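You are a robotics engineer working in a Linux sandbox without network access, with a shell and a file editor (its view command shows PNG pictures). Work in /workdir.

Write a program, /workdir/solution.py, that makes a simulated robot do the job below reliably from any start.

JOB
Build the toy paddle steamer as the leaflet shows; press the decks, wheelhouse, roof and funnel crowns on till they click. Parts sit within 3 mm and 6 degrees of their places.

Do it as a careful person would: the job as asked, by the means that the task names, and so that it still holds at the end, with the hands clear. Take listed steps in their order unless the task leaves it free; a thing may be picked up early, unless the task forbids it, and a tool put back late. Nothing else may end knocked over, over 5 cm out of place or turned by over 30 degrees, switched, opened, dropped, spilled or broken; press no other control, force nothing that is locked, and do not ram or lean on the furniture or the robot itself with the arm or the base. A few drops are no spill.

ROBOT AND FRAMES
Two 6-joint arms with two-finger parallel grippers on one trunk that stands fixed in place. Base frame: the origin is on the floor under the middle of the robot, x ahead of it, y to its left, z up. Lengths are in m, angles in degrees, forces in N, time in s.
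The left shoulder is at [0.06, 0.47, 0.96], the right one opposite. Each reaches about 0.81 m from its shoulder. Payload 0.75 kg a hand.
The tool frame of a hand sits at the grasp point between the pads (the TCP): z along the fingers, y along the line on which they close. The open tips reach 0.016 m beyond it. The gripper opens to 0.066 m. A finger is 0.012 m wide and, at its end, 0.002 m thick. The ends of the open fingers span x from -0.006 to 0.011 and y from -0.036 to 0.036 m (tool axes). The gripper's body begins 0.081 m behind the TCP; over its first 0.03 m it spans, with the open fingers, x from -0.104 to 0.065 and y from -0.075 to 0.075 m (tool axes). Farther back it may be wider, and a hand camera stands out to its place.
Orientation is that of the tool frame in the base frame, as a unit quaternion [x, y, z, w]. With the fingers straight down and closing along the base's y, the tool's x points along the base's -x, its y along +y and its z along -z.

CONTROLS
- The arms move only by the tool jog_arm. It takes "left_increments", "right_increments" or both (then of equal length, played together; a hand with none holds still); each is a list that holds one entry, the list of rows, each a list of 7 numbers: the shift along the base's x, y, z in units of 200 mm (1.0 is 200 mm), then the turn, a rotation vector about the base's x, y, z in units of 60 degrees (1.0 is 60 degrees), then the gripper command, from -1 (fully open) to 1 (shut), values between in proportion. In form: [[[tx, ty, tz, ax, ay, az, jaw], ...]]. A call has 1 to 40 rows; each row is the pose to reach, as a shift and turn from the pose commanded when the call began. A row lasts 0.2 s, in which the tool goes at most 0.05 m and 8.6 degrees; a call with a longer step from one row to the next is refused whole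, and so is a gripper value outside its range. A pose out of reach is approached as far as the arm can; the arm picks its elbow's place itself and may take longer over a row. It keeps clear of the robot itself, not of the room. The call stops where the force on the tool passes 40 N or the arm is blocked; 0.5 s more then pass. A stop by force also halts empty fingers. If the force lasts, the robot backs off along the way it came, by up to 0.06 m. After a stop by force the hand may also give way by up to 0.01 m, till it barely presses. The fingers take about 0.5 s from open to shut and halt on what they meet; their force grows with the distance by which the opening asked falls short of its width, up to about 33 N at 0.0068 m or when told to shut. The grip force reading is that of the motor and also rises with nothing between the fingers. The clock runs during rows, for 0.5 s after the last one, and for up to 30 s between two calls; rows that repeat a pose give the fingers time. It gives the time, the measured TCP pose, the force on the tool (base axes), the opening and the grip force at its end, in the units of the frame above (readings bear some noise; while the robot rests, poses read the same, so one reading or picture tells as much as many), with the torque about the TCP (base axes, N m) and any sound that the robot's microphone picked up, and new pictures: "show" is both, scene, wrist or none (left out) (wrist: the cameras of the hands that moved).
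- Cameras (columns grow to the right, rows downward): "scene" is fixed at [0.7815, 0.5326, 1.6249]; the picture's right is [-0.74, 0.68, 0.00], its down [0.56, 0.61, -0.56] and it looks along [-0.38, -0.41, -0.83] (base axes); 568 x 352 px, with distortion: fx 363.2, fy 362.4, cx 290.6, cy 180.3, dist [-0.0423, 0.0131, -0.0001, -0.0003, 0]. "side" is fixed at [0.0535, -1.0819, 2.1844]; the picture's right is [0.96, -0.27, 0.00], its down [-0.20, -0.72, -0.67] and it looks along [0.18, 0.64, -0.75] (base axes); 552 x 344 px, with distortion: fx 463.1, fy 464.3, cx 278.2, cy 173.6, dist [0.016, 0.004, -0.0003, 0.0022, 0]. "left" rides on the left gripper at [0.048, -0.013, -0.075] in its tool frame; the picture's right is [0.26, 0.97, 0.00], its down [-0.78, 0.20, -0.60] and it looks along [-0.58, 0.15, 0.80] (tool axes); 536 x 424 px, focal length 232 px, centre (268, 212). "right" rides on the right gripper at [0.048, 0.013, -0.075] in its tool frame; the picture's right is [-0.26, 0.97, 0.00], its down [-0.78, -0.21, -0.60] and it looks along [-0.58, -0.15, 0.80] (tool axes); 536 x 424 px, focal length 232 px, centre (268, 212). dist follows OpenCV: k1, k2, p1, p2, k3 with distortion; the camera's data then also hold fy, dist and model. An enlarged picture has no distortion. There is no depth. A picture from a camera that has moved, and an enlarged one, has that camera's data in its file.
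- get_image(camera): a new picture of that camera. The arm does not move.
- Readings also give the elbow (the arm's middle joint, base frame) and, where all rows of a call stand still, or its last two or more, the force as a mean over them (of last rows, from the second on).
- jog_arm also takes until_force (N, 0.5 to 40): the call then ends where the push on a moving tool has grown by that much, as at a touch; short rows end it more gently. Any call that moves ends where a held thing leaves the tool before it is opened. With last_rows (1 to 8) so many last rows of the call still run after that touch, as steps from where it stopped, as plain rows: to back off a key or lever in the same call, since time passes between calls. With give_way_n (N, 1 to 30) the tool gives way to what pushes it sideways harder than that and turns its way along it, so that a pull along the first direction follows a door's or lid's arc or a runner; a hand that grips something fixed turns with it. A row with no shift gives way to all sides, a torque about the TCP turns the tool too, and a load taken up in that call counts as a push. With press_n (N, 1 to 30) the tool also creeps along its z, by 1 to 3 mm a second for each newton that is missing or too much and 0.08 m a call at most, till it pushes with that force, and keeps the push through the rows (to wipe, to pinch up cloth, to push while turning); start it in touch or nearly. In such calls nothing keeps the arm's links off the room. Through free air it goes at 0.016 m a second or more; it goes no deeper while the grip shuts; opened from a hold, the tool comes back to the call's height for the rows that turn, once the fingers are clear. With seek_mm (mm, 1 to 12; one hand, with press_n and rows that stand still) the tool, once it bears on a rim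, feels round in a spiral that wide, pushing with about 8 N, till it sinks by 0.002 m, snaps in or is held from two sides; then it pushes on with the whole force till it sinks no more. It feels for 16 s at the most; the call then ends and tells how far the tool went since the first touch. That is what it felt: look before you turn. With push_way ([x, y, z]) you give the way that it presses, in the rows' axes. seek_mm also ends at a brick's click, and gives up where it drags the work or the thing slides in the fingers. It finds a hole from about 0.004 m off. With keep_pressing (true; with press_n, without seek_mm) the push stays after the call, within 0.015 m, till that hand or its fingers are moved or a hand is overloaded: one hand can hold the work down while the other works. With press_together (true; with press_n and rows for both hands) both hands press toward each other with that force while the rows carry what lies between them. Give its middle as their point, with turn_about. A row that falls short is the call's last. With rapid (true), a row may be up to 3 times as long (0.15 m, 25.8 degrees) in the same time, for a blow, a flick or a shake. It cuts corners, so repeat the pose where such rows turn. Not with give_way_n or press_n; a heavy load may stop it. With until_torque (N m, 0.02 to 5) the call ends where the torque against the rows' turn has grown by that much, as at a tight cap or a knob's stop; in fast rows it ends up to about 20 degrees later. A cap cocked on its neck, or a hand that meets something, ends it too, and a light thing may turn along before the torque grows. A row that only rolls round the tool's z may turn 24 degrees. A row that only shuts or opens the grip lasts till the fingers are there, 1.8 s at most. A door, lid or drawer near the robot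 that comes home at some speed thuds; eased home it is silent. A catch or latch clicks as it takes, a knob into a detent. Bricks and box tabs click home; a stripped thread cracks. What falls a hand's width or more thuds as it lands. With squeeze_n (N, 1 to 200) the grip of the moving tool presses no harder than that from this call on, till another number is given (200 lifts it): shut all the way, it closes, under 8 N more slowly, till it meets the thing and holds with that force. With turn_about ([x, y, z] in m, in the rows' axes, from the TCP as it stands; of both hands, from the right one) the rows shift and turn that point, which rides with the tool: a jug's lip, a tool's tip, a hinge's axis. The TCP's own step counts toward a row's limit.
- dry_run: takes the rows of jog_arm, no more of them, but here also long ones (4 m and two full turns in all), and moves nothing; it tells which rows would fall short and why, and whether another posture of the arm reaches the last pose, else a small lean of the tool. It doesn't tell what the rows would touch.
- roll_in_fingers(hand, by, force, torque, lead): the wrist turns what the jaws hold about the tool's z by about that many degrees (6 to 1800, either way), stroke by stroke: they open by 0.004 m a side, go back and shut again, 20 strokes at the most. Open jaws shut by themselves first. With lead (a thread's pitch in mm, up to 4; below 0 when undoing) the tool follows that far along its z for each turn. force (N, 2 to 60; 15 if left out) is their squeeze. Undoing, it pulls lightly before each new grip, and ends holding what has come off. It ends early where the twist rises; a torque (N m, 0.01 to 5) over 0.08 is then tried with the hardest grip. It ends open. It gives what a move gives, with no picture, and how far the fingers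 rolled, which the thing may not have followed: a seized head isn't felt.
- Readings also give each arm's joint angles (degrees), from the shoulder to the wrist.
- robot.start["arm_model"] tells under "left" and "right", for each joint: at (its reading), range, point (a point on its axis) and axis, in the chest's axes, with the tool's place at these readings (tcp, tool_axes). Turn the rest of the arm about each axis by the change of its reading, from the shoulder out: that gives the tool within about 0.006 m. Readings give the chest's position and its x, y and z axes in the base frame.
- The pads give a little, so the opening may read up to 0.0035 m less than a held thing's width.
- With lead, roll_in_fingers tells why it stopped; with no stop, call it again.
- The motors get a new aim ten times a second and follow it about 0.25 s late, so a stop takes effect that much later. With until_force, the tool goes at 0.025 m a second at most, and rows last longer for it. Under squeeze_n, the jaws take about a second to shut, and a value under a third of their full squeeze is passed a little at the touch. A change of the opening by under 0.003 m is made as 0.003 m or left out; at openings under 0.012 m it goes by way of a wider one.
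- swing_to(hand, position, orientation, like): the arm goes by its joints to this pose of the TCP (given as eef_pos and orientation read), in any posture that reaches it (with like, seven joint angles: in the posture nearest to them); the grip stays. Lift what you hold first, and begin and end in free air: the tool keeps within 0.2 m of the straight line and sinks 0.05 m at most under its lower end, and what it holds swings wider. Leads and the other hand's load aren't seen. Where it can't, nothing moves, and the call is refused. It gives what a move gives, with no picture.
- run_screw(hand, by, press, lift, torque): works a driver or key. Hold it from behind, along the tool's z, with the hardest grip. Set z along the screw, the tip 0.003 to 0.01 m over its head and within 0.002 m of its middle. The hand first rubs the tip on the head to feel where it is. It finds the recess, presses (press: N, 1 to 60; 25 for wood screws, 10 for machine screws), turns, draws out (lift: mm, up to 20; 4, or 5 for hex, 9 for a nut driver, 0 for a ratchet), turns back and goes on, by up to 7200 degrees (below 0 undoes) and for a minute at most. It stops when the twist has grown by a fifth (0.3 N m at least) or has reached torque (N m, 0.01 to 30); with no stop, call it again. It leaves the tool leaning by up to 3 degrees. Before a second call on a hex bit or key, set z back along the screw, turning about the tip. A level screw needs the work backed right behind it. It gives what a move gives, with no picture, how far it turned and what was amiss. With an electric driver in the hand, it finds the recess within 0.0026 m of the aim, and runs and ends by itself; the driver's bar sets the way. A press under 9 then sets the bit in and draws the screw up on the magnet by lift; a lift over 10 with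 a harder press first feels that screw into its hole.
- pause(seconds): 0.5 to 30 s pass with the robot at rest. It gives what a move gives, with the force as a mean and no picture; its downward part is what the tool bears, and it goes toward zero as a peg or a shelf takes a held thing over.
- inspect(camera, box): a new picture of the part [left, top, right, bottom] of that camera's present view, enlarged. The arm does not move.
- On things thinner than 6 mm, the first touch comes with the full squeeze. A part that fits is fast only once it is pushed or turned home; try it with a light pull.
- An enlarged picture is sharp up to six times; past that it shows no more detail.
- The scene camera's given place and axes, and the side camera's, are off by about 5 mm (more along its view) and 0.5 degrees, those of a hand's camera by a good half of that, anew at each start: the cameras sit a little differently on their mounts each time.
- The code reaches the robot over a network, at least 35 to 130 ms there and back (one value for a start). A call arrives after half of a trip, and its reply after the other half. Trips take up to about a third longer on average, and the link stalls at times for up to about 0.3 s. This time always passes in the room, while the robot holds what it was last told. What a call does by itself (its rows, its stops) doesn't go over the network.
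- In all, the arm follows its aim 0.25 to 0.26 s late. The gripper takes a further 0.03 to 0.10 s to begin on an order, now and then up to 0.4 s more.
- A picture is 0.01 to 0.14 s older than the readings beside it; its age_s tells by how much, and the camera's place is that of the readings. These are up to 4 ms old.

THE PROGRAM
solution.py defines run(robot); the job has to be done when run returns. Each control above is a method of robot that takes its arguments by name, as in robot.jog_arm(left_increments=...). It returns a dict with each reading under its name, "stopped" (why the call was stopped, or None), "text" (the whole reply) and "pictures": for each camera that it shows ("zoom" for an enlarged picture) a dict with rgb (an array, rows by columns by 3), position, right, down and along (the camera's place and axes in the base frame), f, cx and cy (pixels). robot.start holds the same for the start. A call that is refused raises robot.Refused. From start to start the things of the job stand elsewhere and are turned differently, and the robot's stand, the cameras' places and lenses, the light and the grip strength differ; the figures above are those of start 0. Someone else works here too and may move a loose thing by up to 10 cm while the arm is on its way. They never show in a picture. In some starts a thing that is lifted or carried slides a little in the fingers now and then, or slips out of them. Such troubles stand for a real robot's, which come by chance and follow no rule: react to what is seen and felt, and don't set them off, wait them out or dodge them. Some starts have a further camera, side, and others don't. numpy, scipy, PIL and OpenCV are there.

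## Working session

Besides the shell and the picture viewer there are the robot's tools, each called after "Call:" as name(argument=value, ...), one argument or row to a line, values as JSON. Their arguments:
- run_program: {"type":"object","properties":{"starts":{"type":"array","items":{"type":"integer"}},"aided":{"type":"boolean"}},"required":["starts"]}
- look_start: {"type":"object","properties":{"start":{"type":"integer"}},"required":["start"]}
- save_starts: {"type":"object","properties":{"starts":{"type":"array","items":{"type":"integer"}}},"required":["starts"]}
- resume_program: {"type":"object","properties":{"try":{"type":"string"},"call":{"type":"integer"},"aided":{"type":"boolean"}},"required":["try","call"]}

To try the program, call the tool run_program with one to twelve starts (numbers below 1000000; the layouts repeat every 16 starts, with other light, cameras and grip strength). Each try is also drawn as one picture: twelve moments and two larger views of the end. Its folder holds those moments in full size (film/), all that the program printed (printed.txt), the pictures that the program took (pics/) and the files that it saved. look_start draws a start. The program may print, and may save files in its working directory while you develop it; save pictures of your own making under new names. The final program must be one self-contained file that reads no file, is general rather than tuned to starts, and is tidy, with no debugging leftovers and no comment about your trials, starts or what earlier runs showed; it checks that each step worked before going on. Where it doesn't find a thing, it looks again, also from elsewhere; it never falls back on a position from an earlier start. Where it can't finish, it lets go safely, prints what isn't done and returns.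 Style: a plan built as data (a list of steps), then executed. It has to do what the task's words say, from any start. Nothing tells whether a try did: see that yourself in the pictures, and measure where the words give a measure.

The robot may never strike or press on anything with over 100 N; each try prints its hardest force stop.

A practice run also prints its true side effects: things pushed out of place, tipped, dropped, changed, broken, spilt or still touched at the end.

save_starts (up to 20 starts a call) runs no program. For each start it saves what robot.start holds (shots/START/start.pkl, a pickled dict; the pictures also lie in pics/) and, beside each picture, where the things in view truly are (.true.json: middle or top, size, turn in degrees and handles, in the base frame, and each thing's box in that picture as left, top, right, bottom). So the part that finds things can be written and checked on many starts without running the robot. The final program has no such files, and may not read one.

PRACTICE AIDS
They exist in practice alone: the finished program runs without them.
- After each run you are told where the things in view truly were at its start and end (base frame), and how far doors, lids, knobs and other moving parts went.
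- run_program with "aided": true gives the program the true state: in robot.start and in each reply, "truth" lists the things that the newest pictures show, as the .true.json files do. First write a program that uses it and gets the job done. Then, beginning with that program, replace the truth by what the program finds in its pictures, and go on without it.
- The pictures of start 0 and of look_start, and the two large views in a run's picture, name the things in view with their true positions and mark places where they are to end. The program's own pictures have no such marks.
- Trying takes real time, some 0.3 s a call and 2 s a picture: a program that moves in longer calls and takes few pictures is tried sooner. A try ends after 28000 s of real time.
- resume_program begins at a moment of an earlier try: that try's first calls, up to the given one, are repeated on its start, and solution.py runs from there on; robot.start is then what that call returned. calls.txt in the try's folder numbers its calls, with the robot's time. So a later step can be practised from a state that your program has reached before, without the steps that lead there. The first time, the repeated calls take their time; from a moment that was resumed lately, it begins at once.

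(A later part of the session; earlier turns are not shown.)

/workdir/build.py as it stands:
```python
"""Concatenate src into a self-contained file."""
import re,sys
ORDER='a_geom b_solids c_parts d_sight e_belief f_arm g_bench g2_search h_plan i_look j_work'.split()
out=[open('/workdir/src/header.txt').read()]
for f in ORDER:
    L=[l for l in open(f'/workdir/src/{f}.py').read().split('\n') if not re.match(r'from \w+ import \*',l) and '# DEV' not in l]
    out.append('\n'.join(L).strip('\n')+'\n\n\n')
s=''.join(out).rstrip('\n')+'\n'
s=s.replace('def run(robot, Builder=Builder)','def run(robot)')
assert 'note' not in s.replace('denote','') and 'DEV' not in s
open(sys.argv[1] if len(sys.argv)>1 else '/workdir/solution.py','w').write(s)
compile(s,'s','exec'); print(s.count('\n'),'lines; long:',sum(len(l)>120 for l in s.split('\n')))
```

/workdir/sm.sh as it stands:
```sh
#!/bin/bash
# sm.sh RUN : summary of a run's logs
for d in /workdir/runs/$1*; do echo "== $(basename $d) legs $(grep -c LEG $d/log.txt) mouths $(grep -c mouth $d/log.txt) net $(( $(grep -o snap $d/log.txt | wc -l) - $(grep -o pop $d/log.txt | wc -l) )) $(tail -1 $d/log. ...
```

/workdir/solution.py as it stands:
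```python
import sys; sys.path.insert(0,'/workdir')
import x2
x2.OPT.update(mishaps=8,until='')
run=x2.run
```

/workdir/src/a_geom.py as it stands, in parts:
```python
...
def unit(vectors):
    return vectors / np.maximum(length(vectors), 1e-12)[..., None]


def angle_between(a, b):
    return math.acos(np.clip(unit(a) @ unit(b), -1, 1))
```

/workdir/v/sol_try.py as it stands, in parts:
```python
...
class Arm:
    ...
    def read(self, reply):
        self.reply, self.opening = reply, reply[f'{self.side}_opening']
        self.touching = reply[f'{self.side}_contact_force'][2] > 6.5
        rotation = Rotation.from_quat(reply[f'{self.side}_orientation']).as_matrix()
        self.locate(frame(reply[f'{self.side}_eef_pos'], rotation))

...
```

Call:
run_program(
  starts=[139,140,142,143,150],
)

```text
start 139: the program ran to its end; ended at 944 s after 857 calls; force stops 0; side effects: none; picture: runs/073_start139/film.png
truly, at the start (base frame, m): boat hull middle [0.573, -0.141, 0.773], turned -91.0 degrees; ballast bar middle [0.358, 0.297, 0.756], turned 97.0 degrees; clockwork motor middle [0.572, 0.111, 0.759], turned -113.0 degrees; paddle wheel middle [0.452, -0.108, 0.773], turned -75.0 degrees; deck pillar middle [0.574, 0.362, 0.769], turned -39.0 degrees; deck pillar middle [0.361, 0.063, 0.769], turned -161.0 degrees; deck pillar middle [0.486, 0.014, 0.769], turned 179.0 degrees; deck pillar middle [0.477, 0.115, 0.769], turned -115.0 degrees; boat funnel middle [0.386, -0.234, 0.771], turned -21.0 degrees; boat funnel middle [0.471, -0.193, 0.771], turned 172.0 degrees; boat saloon middle [0.527, 0.274, 0.762], turned -99.0 degrees; boat mast middle [0.459, 0.306, 0.8], turned -93.0 degrees; boat flag middle [0.413, 0.393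, 0.758], turned 163.0 degrees; life ring middle [0.452, 0.177, 0.778], turned -93.0 degrees; main deck middle [0.606, 0.254, 0.758], turned -89.0 degrees; funnel crown middle [0.361, -0.18, 0.756], turned 124.0 degrees
truly, at the end (base frame, m): boat hull middle [0.381, 0.018, 0.773], turned 109.0 degrees; ballast bar middle [0.37, 0.048, 0.76], turned 109.0 degrees; clockwork motor middle [0.4, -0.035, 0.763], turned -70.0 degrees; paddle wheel middle [0.424, -0.099, 0.777], turned -71.0 degrees; deck pillar middle [0.422, -0.041, 0.798], turned -48.0 degrees; deck pillar middle [0.386, -0.053, 0.798], turned 18.0 degrees; deck pillar middle [0.383, 0.07, 0.798], turned 132.0 degrees; deck pillar middle [0.347, 0.058, 0.798], turned -125.0 degrees; boat funnel middle [0.396, -0.027, 0.84], turned -124.0 degrees; boat funnel middle [0.385, 0.006, 0.84], turned 172.0 degrees; boat saloon middle [0.384, 0.008, 0.798], turned -71.0 degrees; boat mast middle [0.35, 0.105, 0.818], turned -47.0 degrees; boat flag middle [0.355, 0.093, 0.856], turned 110.0 degrees; life ring middle [0.342, 0.129, 0.789], turned -131.0 degrees; main deck middle [0.383, 0.013, 0.786], turned 109.0 degrees; funnel crown middle [0.396, -0.027, 0.862], turned 24.0 degrees
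All 19 parts are fitted.
6 of 6 joints have clicked home.

start 140: the program ran to its end; ended at 920 s after 820 calls; force stops 0; side effects: none; picture: runs/073_start140/film.png
truly, at the start (base frame, m): boat hull middle [0.53, 0.02, 0.773], turned -88.0 degrees; ballast bar middle [0.361, 0.063, 0.756], turned -9.0 degrees; clockwork motor middle [0.612, -0.029, 0.759], turned 118.0 degrees; paddle wheel middle [0.425, -0.055, 0.773], turned -101.0 degrees; deck pillar middle [0.395, 0.188, 0.769], turned 163.0 degrees; deck pillar middle [0.469, 0.429, 0.769], turned 79.0 degrees; deck pillar middle [0.332, 0.272, 0.769], turned 97.0 degrees; deck pillar middle [0.3, 0.115, 0.769], turned 150.0 degrees; boat funnel middle [0.405, -0.264, 0.771], turned -115.0 degrees; boat funnel middle [0.603, -0.393, 0.771], turned -75.0 degrees; boat saloon middle [0.482, 0.357, 0.762], turned -92.0 degrees; boat mast middle [0.413, 0.358, 0.8], turned -87.0 degrees; boat flag middle [0.499, 0.22, 0.758], turned -147.0 degrees; life ring middle [0.42, 0.228, 0.778], turned -87.0 degrees; main deck middle [0.563, 0.294, 0.758], turned -90.0 degrees; funnel crown middle [0.603, -0.152, 0.756], turned 105.0 degrees
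truly, at the end (base frame, m): boat hull middle [0.392, -0.015, 0.773], turned 129.0 degrees; ballast bar middle [0.372, 0.01, 0.76], turned -51.0 degrees; clockwork motor middle [0.427, -0.058, 0.763], turned 129.0 degrees; paddle wheel middle [0.471, -0.111, 0.777], turned -51.0 degrees; deck pillar middle [0.376, 0.035, 0.798], turned -121.0 degrees; deck pillar middle [0.45, -0.056, 0.798], turned 116.0 degrees; deck pillar middle [0.347, 0.011, 0.798], turned -174.0 degrees; deck pillar middle [0.421, -0.08, 0.798], turned 169.0 degrees; boat funnel middle [0.422, -0.051, 0.841], turned 155.0 degrees; boat funnel middle [0.4, -0.025, 0.841], turned 63.0 degrees; boat saloon middle [0.399, -0.022, 0.798], turned -51.0 degrees; boat mast middle [0.334, 0.057, 0.818], turned 126.0 degrees; boat flag middle [0.342, 0.047, 0.856], turned 130.0 degrees; life ring middle [0.318, 0.077, 0.789], turned 26.0 degrees; main deck middle [0.395, -0.018, 0.786], turned 129.0 degrees; funnel crown middle [0.422, -0.051, 0.862], turned -154.0 degrees
All 19 parts are fitted.
6 of 6 joints have clicked home.

start 142: the program ran to its end; ended at 1005 s after 897 calls; force stops 0; side effects: none; picture: runs/073_start142/film.png
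truly, at the start (base frame, m): boat hull middle [0.557, -0.167, 0.767], turned 76.0 degrees; ballast bar middle [0.431, -0.21, 0.75], turned 13.0 degrees; clockwork motor middle [0.52, 0.051, 0.753], turned -132.0 degrees; paddle wheel middle [0.392, -0.06, 0.767], turned -99.0 degrees; deck pillar middle [0.354, 0.348, 0.763], turned -90.0 degrees; deck pillar middle [0.434, 0.325, 0.763], turned -137.0 degrees; deck pillar middle [0.474, 0.35, 0.763], turned 89.0 degrees; deck pillar middle [0.376, 0.115, 0.763], turned 4.0 degrees; boat funnel middle [0.491, -0.393, 0.765], turned 72.0 degrees; boat funnel middle [0.338, -0.248, 0.765], turned -46.0 degrees; boat saloon middle [0.379, 0.045, 0.756], turned -146.0 degrees; boat mast middle [0.427, 0.296, 0.794], turned -95.0 degrees; boat flag middle [0.581, 0.286, 0.769], turned -36.0 degrees; life ring middle [0.415, 0.166, 0.772], turned -95.0 degrees; main deck middle [0.583, 0.259, 0.752], turned -94.0 degrees; funnel crown middle [0.353, -0.129, 0.75], turned 123.0 degrees
truly, at the end (base frame, m): boat hull middle [0.401, -0.025, 0.767], turned 140.0 degrees; ballast bar middle [0.376, -0.004, 0.754], turned -40.0 degrees; clockwork motor middle [0.444, -0.06, 0.758], turned 140.0 degrees; paddle wheel middle [0.497, -0.103, 0.771], turned -40.0 degrees; deck pillar middle [0.351, -0.008, 0.793], turned 110.0 degrees; deck pillar middle [0.375, 0.021, 0.793], turned -77.0 degrees; deck pillar middle [0.466, -0.054, 0.793], turned 163.0 degrees; deck pillar middle [0.442, -0.083, 0.793], turned 44.0 degrees; boat funnel middle [0.437, -0.055, 0.835], turned 23.0 degrees; boat funnel middle [0.411, -0.033, 0.835], turned 162.0 degrees; boat saloon middle [0.409, -0.031, 0.792], turned -40.0 degrees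; boat mast middle [0.33, 0.034, 0.812], turned 117.0 degrees; boat flag middle [0.34, 0.025, 0.85], turned 140.0 degrees; life ring middle [0.31, 0.051, 0.783], turned 153.0 degrees; main deck middle [0.405, -0.028, 0.78], turned 140.0 degrees; funnel crown middle [0.411, -0.033, 0.856], turned -102.0 degrees
All 19 parts are fitted.
6 of 6 joints have clicked home.

start 143: the program ran to its end; ended at 1098 s after 918 calls; force stops 0; side effects: none; picture: runs/073_start143/film.png
truly, at the start (base frame, m): boat hull middle [0.509, -0.033, 0.758], turned -88.0 degrees; ballast bar middle [0.39, 0.019, 0.741], turned -171.0 degrees; clockwork motor middle [0.33, 0.081, 0.744], turned 86.0 degrees; paddle wheel middle [0.378, -0.056, 0.757], turned -78.0 degrees; deck pillar middle [0.311, 0.212, 0.754], turned 122.0 degrees; deck pillar middle [0.295, 0.159, 0.754], turned 32.0 degrees; deck pillar middle [0.417, 0.117, 0.754], turned -79.0 degrees; deck pillar middle [0.446, -0.011, 0.754], turned -42.0 degrees; boat funnel middle [0.589, -0.117, 0.756], turned -22.0 degrees; boat funnel middle [0.446, -0.267, 0.756], turned -176.0 degrees; boat saloon middle [0.472, 0.314, 0.747], turned -103.0 degrees; boat mast middle [0.401, 0.3, 0.785], turned -88.0 degrees; boat flag middle [0.481, 0.204, 0.743], turned 174.0 degrees; life ring middle [0.407, 0.17, 0.763], turned -88.0 degrees; main deck middle [0.551, 0.235, 0.742], turned 92.0 degrees; funnel crown middle [0.424, -0.311, 0.74], turned -60.0 degrees
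truly, at the end (base frame, m): boat hull middle [0.4, -0.145, 0.758], turned 159.0 degrees; ballast bar middle [0.371, -0.134, 0.745], turned -21.0 degrees; clockwork motor middle [0.453, -0.165, 0.748], turned -20.0 degrees; paddle wheel middle [0.515, -0.191, 0.761], turned -21.0 degrees; deck pillar middle [0.361, -0.11, 0.783], turned -101.0 degrees; deck pillar middle [0.471, -0.152, 0.783], turned 123.0 degrees; deck pillar middle [0.348, -0.146, 0.783], turned -76.0 degrees; deck pillar middle [0.458, -0.187, 0.783], turned 32.0 degrees; boat funnel middle [0.413, -0.15, 0.825], turned -2.0 degrees; boat funnel middle [0.444, -0.162, 0.825], turned 117.0 degrees; boat saloon middle [0.41, -0.149, 0.783], turned -21.0 degrees; boat mast middle [0.314, -0.112, 0.803], turned 132.0 degrees; boat flag middle [0.326, -0.117, 0.841], turned 159.0 degrees; life ring middle [0.29, -0.103, 0.774], turned 12.0 degrees; main deck middle [0.405, -0.147, 0.77], turned 159.0 degrees; funnel crown middle [0.444, -0.162, 0.847], turned -100.0 degrees
All 19 parts are fitted.
6 of 6 joints have clicked home.

start 150: the program ran to its end; ended at 1027 s after 902 calls; force stops 0; side effects: none; picture: runs/073_start150/film.png
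truly, at the start (base frame, m): boat hull middle [0.505, -0.033, 0.763], turned -93.0 degrees; ballast bar middle [0.343, 0.03, 0.746], turned -1.0 degrees; clockwork motor middle [0.411, 0.085, 0.749], turned 177.0 degrees; paddle wheel middle [0.371, -0.048, 0.763], turned -93.0 degrees; deck pillar middle [0.309, 0.094, 0.759], turned -60.0 degrees; deck pillar middle [0.586, 0.125, 0.759], turned 124.0 degrees; deck pillar middle [0.442, 0.121, 0.759], turned -71.0 degrees; deck pillar middle [0.349, 0.008, 0.759], turned 13.0 degrees; boat funnel middle [0.337, -0.351, 0.761], turned -38.0 degrees; boat funnel middle [0.281, -0.218, 0.761], turned -68.0 degrees; boat saloon middle [0.48, 0.217, 0.752], turned -84.0 degrees; boat mast middle [0.395, 0.282, 0.79], turned -103.0 degrees; boat flag middle [0.553, 0.276, 0.765], turned -7.0 degrees; life ring middle [0.366, 0.155, 0.768], turned -103.0 degrees; main deck middle [0.573, 0.289, 0.748], turned -97.0 degrees; funnel crown middle [0.432, 0.027, 0.746], turned -63.0 degrees
truly, at the end (base frame, m): boat hull middle [0.401, -0.081, 0.763], turned 160.0 degrees; ballast bar middle [0.371, -0.07, 0.75], turned 161.0 degrees; clockwork motor middle [0.454, -0.1, 0.754], turned -20.0 degrees; paddle wheel middle [0.518, -0.122, 0.767], turned 161.0 degrees; deck pillar middle [0.361, -0.047, 0.788], turned 104.0 degrees; deck pillar middle [0.349, -0.082, 0.788], turned -112.0 degrees; boat funnel middle [0.413, -0.085, 0.831], turned 76.0 degrees; boat funnel middle [0.446, -0.097, 0.831], turned 57.0 degrees; boat saloon middle [0.411, -0.084, 0.788], turned 160.0 degrees; boat mast middle [0.314, -0.05, 0.808], turned 108.0 degrees; boat flag middle [0.327, -0.054, 0.846], turned 161.0 degrees; life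 ring middle [0.29, -0.041, 0.779], turned 5.0 degrees; main deck middle [0.406, -0.083, 0.776], turned 160.0 degrees; funnel crown middle [0.413, -0.085, 0.852], turned -107.0 degrees; funnel crown middle [0.446, -0.097, 0.852], turned -103.0 degrees; upper deck middle [0.411, -0.084, 0.812], turned 160.0 degrees
All 19 parts are fitted.
6 of 6 joints have clicked home.
```

```bash
cd /workdir; ./sm.sh 073 10 | cut -c1-160
```

```text
== 073_start139 legs 25 mouths 25 net 6 [856 940s] PLACED flag flag [ 0.1 -0.2  0.9] [-0.5  0.   0.3]
== 073_start140 legs 24 mouths 24 net 6 [819 916s] PLACED flag flag [ 0.4 -0.3  1.1] [-0.4 -0.1  0.7]
== 073_start142 legs 27 mouths 25 net 6 [896 1001s] PLACED flag flag [0.4 0.5 1.8] [-0.1  0.2 -0.5]
[101 119s] MISHAP stopped in row 9 (right hand): the held thing left the tool; the commanded pose is now the measured one
[123 132s] GONE crown [np.float64(0.20199095236168477), np.float64(0.15343443919531377), np.float64(0.3276967706602594), np.float6
[123 132s] hunt []
[840 952s] MISHAP the flag is not where it was
[861 966s] hunt []
== 073_start143 legs 26 mouths 25 net 6 [917 1091s] PLACED flag flag [-0.3  0.2  0.8] [ 0.  -0.2  0.3]
[621 745s] MISHAP the crown is not where it was
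[642 761s] hunt []
[740 883s] MISHAP the hull is not where it was
[787 926s] hunt []
== 073_start150 legs 25 mouths 25 net 6 [901 1023s] PLACED flag flag [ 0.4 -0.4  1.1] [-0.1  0.5  0.6]
[208 256s] MISHAP stopped in row 18 (right hand): the held thing left the tool; the commanded pose is now the measured one
[230 270s] hunt ['ballast']
[254 294s] hunt []
```

```bash
cd /workdir; python build.py v/sol_try.py && python - <<'E'
import ast,collections,re
s=open('v/sol_try.py').read(); t=ast.parse(s)
use=collections.Counter()
for n in ast.walk(t):
    if isinstance(n,ast.Name) and isinstance(n.ctx,ast.Load): use[n.id]+=1
    if isinstance(n,ast.Attribute) and isinstance(n.ctx,ast.Load): use[n.attr]+=1
for n in ast.walk(t):
    if isinstance(n,(ast.FunctionDef,ast.ClassDef)) and not use[n.name] and not n.name.startswith('__'): print('unused def',n.name)
    if isinstance(n,ast.Attribute) and isinstance(n.ctx,ast.Store) and not use[n.attr]: print('unused attr',n.attr)
    if isinstance(n,ast.Name) and isinstance(n.ctx,ast.Store) and not use[n.id] and n.id!='_': print('unused name',n.id,n.lineno)
    if isinstance(n,(ast.Import,ast.ImportFrom)):
        for a in n.names:
            if not use[a.asname or a.name]: print('unused import',a.name)
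    if isinstance(n,ast.FunctionDef):
        loads={m.id for m in ast.walk(n) if isinstance(m,ast.Name) and isinstance(m.ctx,ast.Load)}
        for a in n.args.args:
            if a.arg not in loads and a.arg!='self': print('unused arg',n.name,a.arg)
        for m in ast.walk(n):
            if isinstance(m,ast.Name) and isinstance(m.ctx,ast.Store) and m.id not in loads and m.id!='_': print('unused local',n.name,m.id)
print(re.findall(r'.*(?:open\(|pickle|truth|start \d|trial|TODO|debug|print\().*',s))
E
sed -n 1,25p v/sol_try.py
```

```text
2572 lines; long: 0
unused def angle_between
unused def run
unused arg uprights eye
["        print(f'Not done: {undone}.' if undone else f'All {len(PLAN)} parts are fitted.')", "        print(f'{sum(arm.clicks for arm in self.arms)} of {sum(step.click for step in PLAN)} joints have clicked home.')", "        print(f'Stopped: {reason.args[0]}.')"]
"""Builds the toy paddle steamer.

PLAN lists the leaflet's steps and `run` carries them out. The hand cameras find the parts by colour
and measure them by fitting their shapes to edges; the same measurements calibrate the arms.
Each step is checked by the grip's opening, by sight and, where a part has to click, by ear.
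"""
import contextlib
import functools
import itertools
import math
import re
from dataclasses import dataclass, field, replace

import cv2
import numpy as np
from scipy import ndimage
from scipy.sparse import csgraph
from scipy.spatial import ConvexHull
from scipy.spatial.transform import Rotation

MM = 0.001
DEG = math.pi / 180
X, Y, Z = np.eye(3)
```

```bash
cd /workdir && cat src/h_plan.py
```

```text
from g2_search import *


# ---------------------------------------------------------------- keeping clear of things

CLEARANCES = np.array([0, 1, 2, 3, 5, 8]) * MM
CROWDING = np.array([np.inf, 12, 5, 2.5, 1, 0.4, 0])    # the cost of keeping none, one, ... of them


class Relief:
    """The height of the table and some things on a grid of millimetres, and the leaflet stands behind."""

    def __init__(self, placed, ground, floor):
        self.ground, self.floor, self.corner = ground, floor, ground.GRID[0, 0, :2]
        heights = np.full(np.multiply(ground.depth.shape, round(ground.CELL / MM)), floor, np.float32)
        self.layers = [heights]
        for shape, pose in placed:
            cells = self.cells(carry(pose, shape.corners))
            (x0, y0), (x1, y1) = np.min(cells, 1), np.max(cells, 1) + 1
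            beneath = np.mgrid[x0:x1, y0:y1].reshape(2, -1).T * MM + self.corner
            eye = carry(pose, shape.middle) + 100 * Z
            rays = unit(np.insert(beneath, 2, floor, 1) - eye)
            top = eye[2] + cast([(shape, shifted(pose, -eye))], rays)[0] * rays[:, 2]
            heights[x0:x1, y0:y1] = np.maximum(heights[x0:x1, y0:y1], top.reshape(x1 - x0, y1 - y0))
        for step in np.diff(CLEARANCES):
            disc = cv2.getStructuringElement(cv2.MORPH_ELLIPSE, (2 * round(step / MM) + 1,) * 2)
            self.layers.append(cv2.dilate(self.layers[-1], disc) + np.float32(step / 2))

    def cells(self, points):
        return tuple(np.clip((points[..., axis] - self.corner[axis]) / MM + 0.5, 0, size - 1).astype(int)
                     for axis, size in enumerate(self.layers[0].shape))

    def headroom(self, points, layer=-1):
        """How far each set of points could sink before it touches a layer."""
        return (points[..., 2] - self.layers[layer][self.cells(points)]).min(-1)

    def bumps(self, shape, poses):
        """Whether a shape that slid to each of these poses would have run into anything."""
        points = carry_all(poses, skin_points(shape)[::3])
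        return (self.headroom(points, 0) < -3 * MM) | (self.ground.stand_gap(points, self.floor).min(-1) < 0)

    def crowding(self, poses, gap):
        """The cost of the clearance that the hand keeps at each of these poses, and of a blocked view."""
        fingers, body = carry_all(poses, finger_points(round(gap / MM))), carry_all(poses, HAND_BODY)
        cells = np.ravel_multi_index(self.cells(fingers), self.layers[0].shape)
        kept = sum((fingers[..., 2] > layer.take(cells)).all(-1) for layer in self.layers)
        near = self.ground.stand_gap(fingers[..., ::2, :], self.floor).min(-1)
        far = self.ground.stand_gap(body[..., HAND_CORNERS, :], self.floor).min(-1)
        cost = CROWDING[np.minimum(kept, np.searchsorted(CLEARANCES, near / 2))] + 15 * np.exp(-abs(far) / (10 * MM))
        cost += 4 * (self.headroom(carry_all(poses, SIGHT_LINES), 0) < 0)
        return np.where((self.headroom(body) > 0) & (far > 6 * MM), cost, np.inf)


@functools.cache
def finger_points(gap):
    """Points on the fingers, in the tool's frame, when they are this many millimetres apart."""
    points = []
    for solid in finger_pair(gap).solids:
        first, last = solid.body.outlines[[0, -1]]
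        inner = Y * math.copysign(gap / 2 * MM, first[0, 1])
        for share in (0, 0.05, 0.12, 0.2, 0.3, 0.42, 0.56, 0.7, 0.85) if solid.exact else (0, 0.3, 0.6):
            outline = inner + (first + share * (last - first) - inner) * (1 if solid.exact else (1.3, 1.22, 1))
            count = 2 if solid.exact and share < 0.25 else 4
            points += [outline + k / count * (np.roll(outline, 1, 0) - outline) for k in range(count)]
    return np.concatenate(points)


def box_points(x0, x1, half_y, z0, z1):
    """Points on the sides and the front of a box in the tool's frame (mm)."""
    grid = np.mgrid[x0:x1:1j * ((x1 - x0) // 18 + 2),
                    -half_y:half_y:1j * (half_y // 9 + 2),
                    z0:z1:1j * ((z0 - z1) // 22 + 2)]
    shell = np.ones(grid.shape[1:], bool)
    shell[1:-1, 1:-1, 1:] = False
    return grid[:, shell].T * MM


HAND_BODY = np.concatenate([box_points(-28, 28, 77, -79, -112), box_points(36, 70, 34, -64, -112),
                            box_points(-106, -36, 32, -84, -140), box_points(-40, 45, 40, -125, -215)])
HAND_CORNERS = ConvexHull(HAND_BODY).vertices
SIGHT_LINES = np.concatenate([np.linspace(PINCH, np.array([48, y, -75]) * MM, 16)[3:12] for y in (-13, 13)])


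@functools.cache
def skin_points(shape):
    """Points all over the convex skin of a shape."""
    hull = ConvexHull(shape.corners)
    shares = np.random.default_rng(0).dirichlet([0.6] * 3, 300)
    points = np.r_[shape.corners, (shares @ hull.points[hull.simplices]).reshape(-1, 3)]
    return points[np.unique(points // (7 * MM), axis=0, return_index=True)[1]]


# ---------------------------------------------------------------- choosing grasps

LOWEST = np.array([-120, -70, -55, -165, 19, -165]) * DEG
HIGHEST = np.array([120, 66, 69, 165, 118, 165]) * DEG
TRUNK_EDGE = np.array([104, -138]) * MM                     # the trunk's upper front edge (x, z), from a shoulder
HAND_BALLS = np.array([(0, 0, -21), (-9, 0, -91), (-105, 0, -120)]) * MM    # what the robot keeps clear of that
HAND_RADII = np.array([59, 82, 25]) * MM
BITE = 1.7 * MM                                             # how far the fingertips reach past a pinch at least
SKEWS = (0, 5, -5, 10, -10, 16, -16, 22, -22)               # how far the closing fingers can turn a lying part
OPENINGS = ((16 * MM, 0), (10 * MM, 0.4), (6 * MM, 2))      # how much wider than a part to open, and the cost


@dataclass
class Grasps:
    poses: np.ndarray       # of the tool in the part's frame, by grasp and by look-alike turn of the part
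    widths: np.ndarray
    costs: np.ndarray       # by grasp and by opening
    sinks: np.ndarray       # how the tool goes on from a shy pose, though the fingertips may then brush something


@functools.cache
def grasps_of(kind):
    """All the ways in which the hand can hold a part without touching the rest of it."""
    def grazes(pose, gap, shifts):
        return any(kind.shape.contains(carry(pose, finger_points(round(gap)) + shift * MM)) for shift in shifts)

    poses, widths, costs, sinks = [], [], [], []
    pitches = Rotation.from_rotvec(np.outer(np.arange(0, 360, 5), Y * DEG)).as_matrix()
    for point, heading, width, shy, cost in kind.pinches:
        if heading == 'up':
            bases = [turn(X * 90 * DEG), turn(-X * 90 * DEG)]
        else:
            headings = np.arange(0, 360, 15) if heading is None else np.array([heading, heading + 180])
            bases = [turn(Z * (angle - 90) * DEG) for angle in headings[:max(1, len(headings) // kind.symmetry)]]
        rotations = (np.array(bases)[:, None] @ pitches).reshape(-1, 3, 3)
        for pose in frame(np.array(point) * MM - rotations @ PINCH, rotations):
            inward, row = unit(pose[:3, 2] * (1, 1, 0)), []
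            pose = shifted(pose, -shy * MM * inward)
            for spare, extra in OPENINGS[::-1]:
                if grazes(pose, min(width + spare / MM, WIDEST / MM), (Z / 2, 2 * X, -2 * X, 2 * Y, -2 * Y)):
                    break
                row.insert(0, cost + extra)
            if row and not grazes(pose, width + 1.5, (X, -X)) and not kind.shape.contains(carry(pose, HAND_BODY)):
                poses.append(kind.turns @ pose)
                widths.append(width * MM)
                costs.append([np.inf] * (len(OPENINGS) - len(row)) + row)
                bite = ((carry(pose, finger_points(0)) - np.array(point) * MM) @ inward).max()
                sinks.append(frame(max(BITE - bite, 0) * inward @ pose[:3, :3]))
    return Grasps(*map(np.array, (poses, widths, costs, sinks)))


def strain(arm, poses):
    """How awkward these tool poses, and those a little above them, are for the arm; inf if out of reach."""
    result, downward = np.full(poses.shape[:-2], np.inf), poses[..., 2, 2] < -0.5
    poses = poses[downward]
    sight = unit(poses[:, :3, :3] @ (PINCH - arm.camera.base[:3, 3]))
    total = (np.arccos(np.minimum(-poses[:, 2, 2], 1)) / (22 * DEG)) ** 2 + 5 * np.maximum(-sight[:, 2] - 0.85, 0)
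    balls = carry_all(poses, HAND_BALLS)
    room = length(((balls - arm.shoulder.pose[:3, 3])[..., ::2] - TRUNK_EDGE).clip(0)) - HAND_RADII
    total += np.exp((22 * MM - room.min(-1)) / (5 * MM))
    for blocked in arm.blocked:
        total += 20 * np.exp(-length(balls - carry(blocked, HAND_BALLS)).max(-1) / (50 * MM))
    for lift in (0, 50):
        angles = arm.angles_for(at(z=lift) @ poses)
        spare = np.minimum(angles - LOWEST, HIGHEST - angles).min(-1)
        total += np.where(spare > 0, np.exp(-abs(spare) / (8 * DEG)), np.inf)
    result[downward] = total
    return result


@dataclass
class Holds:
    """For each grasp of a part at one pose: its cost, its best look-alike, the tool's pose and the gap."""
    costs: np.ndarray
    twins: np.ndarray
    tools: np.ndarray
    gaps: np.ndarray


def holds(arm, relief, kind, pose, skews=(0,)):
    """Rate the grasps of a part at a pose; the closing fingers may have to turn it by one of `skews`."""
    grasps = grasps_of(kind)
    count, square = len(grasps.poses), pose @ grasps.poses @ frame(PINCH)
    best = Holds(np.full(count, np.inf), np.zeros(count, int), np.zeros((count, 4, 4)), np.zeros(count))
    for skew in np.multiply(skews, DEG):
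        tools = frame(square[..., :3, 3], turn(Z * skew) @ square[..., :3, :3]) @ frame(-PINCH)
        strains = strain(arm, tools) + abs(skew) / (2 * DEG)
        if skew:
            rows = np.flatnonzero(strains.min(1) < best.costs)
            strains[rows] += 10 * relief.bumps(kind.shape, tools[rows, :1] @ np.linalg.inv(grasps.poses[rows, :1]))
        for width, (opening, (spare, _)) in itertools.product(set(grasps.widths), enumerate(OPENINGS)):
            gap = min((width + 12 * MM * math.sin(abs(skew))) / math.cos(skew) + spare, WIDEST)
            least = strains + np.where(grasps.widths == width, grasps.costs[:, opening], np.inf)[:, None]
            for twins in np.argsort(least, 1).T:
                rows = np.flatnonzero(least[np.arange(count), twins] + 0.2 < best.costs)
                if not len(rows):
                    break
                costs = least[rows, twins[rows]] + relief.crowding(tools[rows, twins[rows]], gap)
                rows, costs = rows[costs < best.costs[rows]], costs[costs < best.costs[rows]]
                best.costs[rows], best.gaps[rows] = costs, gap
                best.twins[rows], best.tools[rows] = twins[rows], tools[rows, twins[rows]]
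    return best


# ---------------------------------------------------------------- choosing places and routes

HANDLING = 5    # the cost of one more pick and place


def stretch(arm, points, axes=None):
    """A quick guess at the strain of working at these points, the hand leaning only along `axes` if given."""
    offset = (points - SHOULDERS[arm.side])[..., :2]
    way, least = unit(offset) if axes is None else axes[..., :2], np.inf
    for tilt in range(-50, 51, 10):
        wrist = length(offset - 0.215 * math.sin(tilt * DEG) * way)
        least = np.minimum(least, (tilt / 22) ** 2 + np.exp(np.maximum(wrist - 0.565, 0.25 - wrist) / 0.015))
    return least


def places(kind, ups, ground, floor, taken):
    """Poses at which a part could rest on the table, by attitude and spot, and the room around each."""
    rotations = attitudes(kind, ups)
    spots = ground.GRID[::4, ::4][ground.depth[::4, ::4] > 30 * MM]
    heights = floor - (kind.shape.corners @ rotations[:, 2].T).min(0)
    poses = frame(spots + heights[:, None, None] * Z, rotations[:, None])
    room = np.min([ndimage.distance_transform_edt(~ground.under(taken)) * ground.CELL, ground.depth,
                   ground.stand_gap(ground.GRID, 0) - 10 * MM], 0)
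    outline = skin_points(kind.shape)
    outline = outline[::1 + len(outline) // 150]
    return poses, np.array([room[ground.cells(carry_all(row, outline))].min(-1) for row in poses])


def resting_places(bench, thing, ups, taken):
    """A choice of free places on the table that suit either arm or both, and what each costs."""
    poses, room = places(thing.kind, ups, bench.ground, bench.floor, taken)
    costs = np.where(room > 8 * MM, 8 * np.exp(-room.clip(0) / 0.022), np.inf)
    costs += 3 * length(poses[..., :3, 3] - thing.pose[:3, 3]) + 5 * np.exp(-bench.ground.inland(poses[..., 3]) / 0.03)
    costs += np.where(abs(poses[..., 2, 2]) > 0.9, {MAST: np.inf, PILLAR: 2 * HANDLING}.get(thing.kind, 0), 0)
    left, right = (stretch(arm, poses[0, :, :3, 3]) for arm in bench.arms)
    chosen = {pair for guess in (2 * left, left + right, (left + right) / 3, 2 * right)
              for pair in enumerate((costs + guess).argmin(1))}
    return {Step('table', thing.kind, 'table', inverse(bench.table.pose) @ poses[pair], 0): costs[pair]
            for pair in sorted(chosen) if costs[pair] < np.inf}


def hindrance(corners, thing):
    """How steeply something with these corners rises beside a part."""
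    return np.max((corners[:, 2] - thing.middle[2]) / (length((corners - thing.middle)[:, :2]) + 10 * MM)).clip(0)


def berth_gap(sites, thing):
    """How much room, beyond what the hand needs, a loose part has beside a hull at each of these sites."""
    outline = thing.corners[ConvexHull(thing.corners[:, :2]).vertices]
    local = (np.r_[outline, (outline + np.roll(outline, 1, 0)) / 2] - sites[..., None, :3, 3]) @ sites[..., :3, :3]
    keel = local[..., :2].clip((-125 * MM, 0), (102 * MM, 0))
    gap = length(local[..., :2] - keel).min(-1) - 36 * MM
    built = itertools.takewhile(lambda step: step.kind is not thing.kind, PLAN)
    return gap - 14 * MM - 0.25 * max((BERTHS[step.name][2, 3] for step in built), default=0)


def haulage(sites, thing, fetch, bring):
    """The cost of taking a part to a hull at each of these sites.

    `fetch` and `bring` are the costs of holding it where it lies and where it belongs, by arm, grasp and site.
    """
    gap, layovers = berth_gap(sites, thing), {MAST: 20, PILLAR: 4, MAIN_DECK: 6}.get(thing.kind, 2)
    passed = 2 * (min(np.min(fetch), 40) + np.min(bring, (0, 1))) + HANDLING * layovers
    direct = 2 * np.maximum(fetch, bring).min((0, 1)) + HANDLING * 2 * np.exp(-gap.clip(0) / 0.012)
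    return np.where(gap > 0, np.minimum(direct, passed), passed)


def promising_sites(bench, hull, parts):
    """Some different poses of the hull that seem within reach, and the cost of having it stand there."""
    taken = [rack.corners for rack in bench.of_kind(RACK)]
    sites, room = places(HULL, (HULL.up,), bench.ground, bench.floor, taken)
    costs = np.r_[0, HANDLING + 8 * np.exp(-room[room > 15 * MM] / 0.022)]
    sites = np.r_[[hull.pose], sites[room > 15 * MM]]
    costs += (np.arccos(np.clip(sites[:, :3, 0] @ hull.pose[:3, 0], -1, 1)) / (70 * DEG)) ** 2
    costs += 130 * np.exp(-bench.ground.inland(sites[:, :3, 3]) / 0.045)
    guesses = costs.copy()
    for step, thing in parts.items():
        berths = (sites @ BERTHS[step.name])[None, :, :3, 3]
        axes = sites[:, :3, 0] if step.kind in (MOTOR, BALLAST, MAIN_DECK, WHEEL, SALOON) else None
        guesses += haulage(sites, thing, [[[stretch(arm, thing.middle)]] for arm in bench.arms],
                           [stretch(arm, berths, axes) for arm in bench.arms])
    ends, chosen = carry_all(sites, np.array([X, -X]) * 0.1), []
    for _ in range(20):
        chosen.append(guesses.argmin())
        guesses[length(ends - ends[chosen[-1]]).max(1) < 30 * MM] = np.inf
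    return sites[chosen], costs[chosen]


def building_site(bench, hull):
    """Where the hull should stand, away from the table's edge, for the arms to reach all seats with least handling."""
    def grasp_costs(kind, pose, placed, skews=(0,)):
        relief = Relief(placed + racks, bench.ground, bench.floor)
        return np.array([holds(arm, relief, kind, pose, skews).costs for arm in bench.arms])

    racks = [(rack.shape, rack.pose) for rack in bench.of_kind(RACK)]
    supply = {kind: iter(bench.of_kind(kind)) for kind in KIT}
    parts = {step: thing for step in PLAN if (thing := next(supply[step.kind], None))}
    (sites, costs), boat = promising_sites(bench, hull, parts), [(HULL.shape, at())]
    for step, thing in parts.items():
        berth = BERTHS[step.name]
        bring = [grasp_costs(step.kind, site @ berth, [(shape, site @ pose) for shape, pose in boat]) for site in sites]
        costs += haulage(sites, thing, grasp_costs(step.kind, thing.pose, [], SKEWS)[..., None], np.stack(bring, -1))
        boat.append((step.kind.shape, berth))
    bench.site_costs = costs  # DEV
    return sites[costs.argmin()]


@dataclass
class Errand:
    """Something that an arm is to do with a part."""
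    arm: Arm
    thing: Thing
    cost: float             # of the part's whole way
    reach: np.ndarray       # the tool's pose in the part's frame when it gets there
    gaps: tuple             # how wide to open when coming and when leaving

    def source(self, height):
        """The tool's pose this far (mm) above where it meets the part; open fingers come down along their pads."""
        pose = self.thing.pose @ self.reach
        rise = Z - pose[:3, 1] * pose[2, 1] if self.gaps[0] else Z
        return shifted(pose, height * MM * rise / rise[2])


@dataclass
class Tow(Errand):
    """Pulling a part over the table with the shut fingers behind it."""
    pull: np.ndarray        # the tool's shift
    result: np.ndarray      # where the part should end


@dataclass
class Leg(Errand):
    """One pick and place."""
    step: Step              # where it leads
    carrier: Node           # what is to bear the part there
    width: float
    grasp: np.ndarray       # the tool's pose in the part's frame once the fingers are closed
    twin: np.ndarray        # the look-alike turn of the part that is to match the seat
    offset: np.ndarray = field(default_factory=at)      # how to aim off the seat, in the carrier's frame

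    def target(self, height):
        """The tool's pose that has the held part this far (mm) above its seat."""
        return self.carrier.pose @ at(z=height) @ self.offset @ self.step.seat @ inverse(self.thing.local @ self.twin)

    @property
    def miss(self):
        """How far the part is from its seat (mm)."""
        pose, middle = inverse(self.carrier.pose) @ self.thing.pose @ self.twin, self.thing.shape.middle
        return (carry(pose, middle) - carry(self.step.seat, middle)) / MM

    @property
    def engaged(self):
        """Whether the part is already in the mouth of its seat and need hardly be turned."""
        askew = length(twist_between(self.arm.tool.pose, self.target(0))[3:]) > 4 * DEG
        return length(self.miss[:2]) < 3 and abs(self.miss[2]) < self.step.depth - 2.2 and not askew


def cheapest(errands):
    return min(filter(None, errands), key=lambda errand: errand.cost, default=None)


def first_leg(bench, relief, thing, stops):
    """The start of the cheapest way to bring a part to a final stop, or None.

    A stop is (its step, its pose, its cost, whether it is final).
    """
    steps, poses, extras, finals = zip((None, thing.pose, 0, False), *stops)
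    grasps = grasps_of(thing.kind)
    skews = (0,) if thing.kind.symmetry == ROUND and thing.upright else SKEWS
    rated = [[holds(arm, relief, thing.kind, pose, (0,) if index else skews) for index, pose in enumerate(poses)]
             for arm in bench.arms]
    care = np.array([2 if final and step.depth else 1 for step, final in zip(steps, finals)])
    costs = np.array([[hold.costs for hold in row] for row in rated]) * care[:, None]
    costs += bench.whim * bench.random.exponential(size=(2, 1, costs.shape[2]))
    legs = np.array([(costs[:, [start]] + costs).min((0, 2)) for start in range(len(poses))]) + HANDLING + extras
    legs += 3 * bench.whim * bench.random.exponential(size=len(poses))
    totals, following, _ = csgraph.dijkstra(legs.T, indices=np.flatnonzero(finals), min_only=True,
                                            return_predecessors=True)
    if totals[0] == np.inf:
        return None
    stop = following[0]
    side, row = np.unravel_index((costs[:, 0] + costs[:, stop]).argmin(), costs[:, 0].shape)
    start, end, sink = rated[side][0], rated[side][stop], grasps.sinks[row]
    grasp, last = (grasps.poses[row, hold.twins[row]] @ sink for hold in (start, end))
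    return Leg(bench.arms[side], thing, cost=totals[0], reach=inverse(thing.pose) @ start.tools[row] @ sink,
               gaps=(start.gaps[row], end.gaps[row]), step=steps[stop], carrier=bench.fitted[steps[stop].onto],
               width=grasps.widths[row], grasp=grasp, twin=grasp @ inverse(last))


def easiest_hold(bench, relief, kind, pose):
    return min(holds(arm, relief, kind, pose, SKEWS).costs.min() for arm in bench.arms)


@functools.cache
def hooks():
    """Poses of the shut fingers from which they can pull on a point at the origin, against the x axis."""
    turns = [turn(turn(Z * way * DEG) @ Y * -lean * DEG) @ turn(Z * spin * DEG) @ turn(Y * math.pi)
             for lean in range(6, 50, 7) for way in range(-40, 41, 20) for spin in range(-90, 91, 45)]
    poses = frame(rotation=np.array(turns)) @ frame(-PINCH)
    poses = shifted(poses, np.outer(carry_all(poses, finger_points(0))[..., 2].min(1), -Z))
    return np.concatenate([at(x=behind) @ poses for behind in range(10, 32, 4)])


def tows(bench, thing, ignored=()):
    """The ways to pull a part that cannot be grasped to where it can."""
    def rate(relief, tools):
        rows = np.isfinite(costs)
        costs[rows] += relief.crowding(tools[rows], 0)

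    whole, around = bench.relief(*ignored), bench.relief(thing, *ignored)
    present = easiest_hold(bench, around, thing.kind, thing.pose)
    level = np.r_[thing.middle[:2], thing.bottom + 3 * MM]
    for arm, bearing, share in itertools.product(bench.arms, range(-60, 61, 15), (0.12, 0.3, 0.5, 0.7, 0.88)):
        x, y, _ = level - SHOULDERS[arm.side]
        heading = turn(Z * (math.atan2(y, x) + bearing * DEG))
        away, across = heading[:, 0], (thing.corners - level) @ heading[:, 1]
        eye = level + heading @ (0.3, across.min() + share * np.ptp(across), 0)
        (depth,), _, _, (normal,) = cast([(thing.shape, shifted(thing.pose, -eye))], -away[None])
        for distance in np.array([15, 30, 45]) * MM if normal @ away > 0.85 else ():
            touch, pull = eye - depth * away, -(distance + 5 * MM) * away
            swing = np.cross(touch - level, -away) / (length(touch - level) ** 2 + 0.6 * thing.shape.radius ** 2)
            result = frame(touch - distance * away, turn(distance * swing)) @ shifted(thing.pose, -touch)
            if around.bumps(thing.shape, result) or bench.ground.inland(level + pull) < 20 * MM:
                break
            tools = frame(touch, heading) @ hooks()
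            costs = strain(arm, tools) + strain(arm, shifted(tools, pull)) + 2 * abs(tools[:, :3, 1] @ away)
            rate(whole, tools)
            rate(around, shifted(tools, pull))
            if costs.min() < np.inf and (hold := easiest_hold(bench, around, thing.kind, result)) < present - 2:
                reach = inverse(thing.pose) @ tools[costs.argmin()]
                yield Tow(arm, thing, costs.min() + 2 * hold, reach, (0, 0), pull, result)


def blocker(bench, thing):
    """A neighbour that has to go before a part can be grasped or pulled, if there is one."""
    others = sorted(set(bench.loose) - {thing}, key=lambda other: -hindrance(other.corners, thing))[:4]
    for count in range(len(others) + 1):
        gone = others[:count]
        hold = easiest_hold(bench, bench.relief(thing, *gone), thing.kind, thing.pose)
        if hold < np.inf or any(tows(bench, thing, gone)):
            return gone[-1:]
    return []
```

```bash
cd /workdir && grep -n -A3 "def angle_between" src/*.py; grep -ln angle_between *.py; python - <<'E'
import re
p='/workdir/src/a_geom.py'; s=open(p).read()
n=re.sub(r'def angle_between\(.*?\n\n\n','',s,flags=re.S); print(len(s)-len(n)); open(p,'w').write(n)
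E
cat solution.py
```

```text
src/a_geom.py:98:def angle_between(a, b):
src/a_geom.py-99-    return math.acos(np.clip(unit(a) @ unit(b), -1, 1))
x1.py
x2.py
0
import sys; sys.path.insert(0,'/workdir')
import x2
x2.OPT.update(mishaps=8,until='')
run=x2.run
```

```bash
cd /workdir && python - <<'E'
p='/workdir/src/a_geom.py'; s=open(p).read()
s=s[:s.index('def angle_between')].rstrip('\n')+'\n'; open(p,'w').write(s)
s=open('x2.py').read(); i=s.index('\nclass ')
open('x2.py','w').write(s[:i]+"\ndef angle_between(a, b): return math.acos(np.clip(unit(a) @ unit(b), -1, 1))"+s[i:])
E
head -12 x2.py | cut -c1-160; python -c "import x2; print(x2.angle_between(x2.X,x2.Y))"; tail -4 src/a_geom.py
```

```text
"""Logging harness round the real program."""
import os; os.environ['OPENBLAS_NUM_THREADS']='1'
import sys,time,pickle,resource; sys.path[:0]=['/workdir','/workdir/src']
from j_work import *
import j_work,pshapes
from rec import Rec,records
cv2.setNumThreads(1)
np.set_printoptions(suppress=True,linewidth=200,precision=3)
U=np.repeat([MM,DEG],3)
OPT=dict(mishaps=5,until=None)
def tilt(T): return angle_between(T[:3,2],-Z)/DEG
def angle_between(a, b): return math.acos(np.clip(unit(a) @ unit(b), -1, 1))
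1.5707963267948966


def unit(vectors):
    return vectors / np.maximum(length(vectors), 1e-12)[..., None]
```

Call:
run_program(
  starts=[144,145,147,149,151],
)

```text
start 144: the program ran to its end; ended at 967 s after 833 calls; force stops 0; side effects: none; picture: runs/074_start144/film.png
truly, at the start (base frame, m): boat hull middle [0.538, 0.08, 0.762], turned -77.0 degrees; ballast bar middle [0.361, 0.073, 0.745], turned -16.0 degrees; clockwork motor middle [0.51, -0.158, 0.748], turned -48.0 degrees; paddle wheel middle [0.44, -0.033, 0.762], turned -90.0 degrees; deck pillar middle [0.345, 0.429, 0.758], turned 120.0 degrees; deck pillar middle [0.462, 0.254, 0.758], turned 57.0 degrees; deck pillar middle [0.443, 0.111, 0.758], turned -154.0 degrees; deck pillar middle [0.598, 0.236, 0.758], turned 9.0 degrees; boat funnel middle [0.627, -0.248, 0.76], turned 98.0 degrees; boat funnel middle [0.681, -0.279, 0.76], turned 62.0 degrees; boat saloon middle [0.414, 0.438, 0.751], turned 103.0 degrees; boat mast middle [0.362, 0.385, 0.789], turned -76.0 degrees; boat flag middle [0.265, 0.329, 0.747], turned 170.0 degrees; life ring middle [0.393, 0.259, 0.767], turned -76.0 degrees; main deck middle [0.498, 0.397, 0.746], turned -77.0 degrees; funnel crown middle [0.574, -0.352, 0.744], turned -2.0 degrees
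truly, at the end (base frame, m): boat hull middle [0.431, 0.03, 0.762], turned 91.0 degrees; ballast bar middle [0.431, 0.062, 0.749], turned -89.0 degrees; clockwork motor middle [0.433, -0.026, 0.752], turned 92.0 degrees; paddle wheel middle [0.434, -0.094, 0.765], turned -89.0 degrees; deck pillar middle [0.412, 0.079, 0.787], turned 156.0 degrees; deck pillar middle [0.45, 0.08, 0.787], turned -48.0 degrees; boat funnel middle [0.432, -0.017, 0.829], turned 130.0 degrees; boat funnel middle [0.432, 0.017, 0.829], turned 135.0 degrees; boat saloon middle [0.432, 0.02, 0.787], turned 91.0 degrees; boat mast middle [0.429, 0.122, 0.807], turned 129.0 degrees; boat flag middle [0.43, 0.109, 0.845], turned 92.0 degrees; life ring middle [0.429, 0.148, 0.778], turned 16.0 degrees; main deck middle [0.432, 0.025, 0.775], turned 91.0 degrees; funnel crown middle [0.432, 0.017, 0.851], turned 6.0 degrees; funnel crown middle [0.432, -0.017, 0.851], turned 64.0 degrees; upper deck middle [0.432, 0.02, 0.81], turned 91.0 degrees
All 19 parts are fitted.
6 of 6 joints have clicked home.

start 145: the simulator could not run this start; take another

start 147: the simulator could not run this start; take another

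start 149: the simulator could not run this start; take another

start 151: the program ran to its end; ended at 841 s after 747 calls; force stops 0; side effects: none; picture: runs/074_start151/film.png
truly, at the start (base frame, m): boat hull middle [0.467, 0.041, 0.766], turned -91.0 degrees; ballast bar middle [0.54, 0.149, 0.749], turned 88.0 degrees; clockwork motor middle [0.31, 0.111, 0.752], turned -151.0 degrees; paddle wheel middle [0.37, -0.023, 0.766], turned -74.0 degrees; deck pillar middle [0.421, 0.4, 0.762], turned -17.0 degrees; deck pillar middle [0.395, 0.156, 0.762], turned -79.0 degrees; deck pillar middle [0.256, 0.369, 0.762], turned 18.0 degrees; deck pillar middle [0.554, 0.069, 0.762], turned 136.0 degrees; boat funnel middle [0.364, 0.045, 0.764], turned 171.0 degrees; boat funnel middle [0.555, 0.006, 0.764], turned 166.0 degrees; boat saloon middle [0.442, 0.327, 0.755], turned -88.0 degrees; boat mast middle [0.372, 0.383, 0.793], turned -90.0 degrees; boat flag middle [0.294, 0.368, 0.751], turned 72.0 degrees; life ring middle [0.373, 0.253, 0.771], turned -90.0 degrees; main deck middle [0.514, 0.385, 0.751], turned 98.0 degrees; funnel crown middle [0.553, -0.429, 0.749], turned -112.0 degrees
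truly, at the end (base frame, m): boat hull middle [0.372, 0.016, 0.766], turned -139.0 degrees; ballast bar middle [0.348, -0.005, 0.753], turned 41.0 degrees; clockwork motor middle [0.414, 0.053, 0.756], turned 41.0 degrees; paddle wheel middle [0.466, 0.097, 0.77], turned 41.0 degrees; deck pillar middle [0.411, 0.076, 0.791], turned 137.0 degrees; deck pillar middle [0.436, 0.047, 0.791], turned 45.0 degrees; deck pillar middle [0.347, -0.03, 0.791], turned 48.0 degrees; deck pillar middle [0.322, -0.002, 0.791], turned 164.0 degrees; boat funnel middle [0.407, 0.047, 0.834], turned 178.0 degrees; boat funnel middle [0.381, 0.024, 0.834], turned -145.0 degrees; boat mast middle [0.302, -0.045, 0.811], turned -27.0 degrees; boat flag middle [0.312, -0.037, 0.849], turned -139.0 degrees; life ring middle [0.283, -0.061, 0.782], turned 81.0 degrees; main deck middle [0.375, 0.019, 0.779], turned -139.0 degrees; funnel crown middle [0.407, 0.047, 0.855], turned -141.0 degrees; funnel crown middle [0.381, 0.024, 0.855], turned 0.0 degrees
All 19 parts are fitted.
6 of 6 joints have clicked home.
```

```bash
cd /workdir; ./sm.sh 074 10 | cut -c1-160
```

```text
== 074_start144 legs 24 mouths 25 net 6 [832 964s] PLACED flag flag [0.3 0.2 1.2] [-0.4  0.1  0.5]
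== 074_start145 legs 25 mouths 26 net 6 [903 1041s] PLACED flag flag [-0.   0.2  0.4] [ 0.1 -0.   0. ]
== 074_start147 legs 27 mouths 27 net 6 [884 1058s] PLACED flag flag [ 0.1 -0.1  1.1] [-0.2  0.2  0.6]
== 074_start149 legs 22 mouths 20 net 6 [830 956s]   push 8 [-0.2 -0.4 -0.3] F [2.3, -4.5, 8.7] 
[428 486s] MISHAP the upper deck is not where it was
[449 500s] hunt []
[469 522s] MISHAP stopped in row 2 (right hand): the held thing left the tool; the commanded pose is now the measured one
[491 534s] GONE hull [np.float64(0.5413291769891986), np.float64(0.5605746649173856), np.float64(0.26599436411583316), np.float64(
[491 534s] hunt ['hull', 'main deck', 'paddle wheel', 'saloon', 'ballast', 'motor', 'pillar']
[515 578s] hunt []
[515 578s] MISHAP the upper deck cannot be reached
[535 603s] GONE hull [np.float64(0.5283837205137737), np.float64(0.5134076373183869), np.float64(0.28956003603176567), np.float64(
[535 603s] hunt ['hull', 'main deck', 'paddle wheel', 'saloon', 'motor', 'pillar']
[559 647s] GONE ballast [np.float64(0.4644878743182792), np.float64(0.15865087198601924), np.float64(0.2226685725729305)]
== 074_start151 legs 22 mouths 22 net 6 [746 835s] PLACED flag flag [-0.   0.2  0.7] [-0.7 -0.  -0.5]
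```

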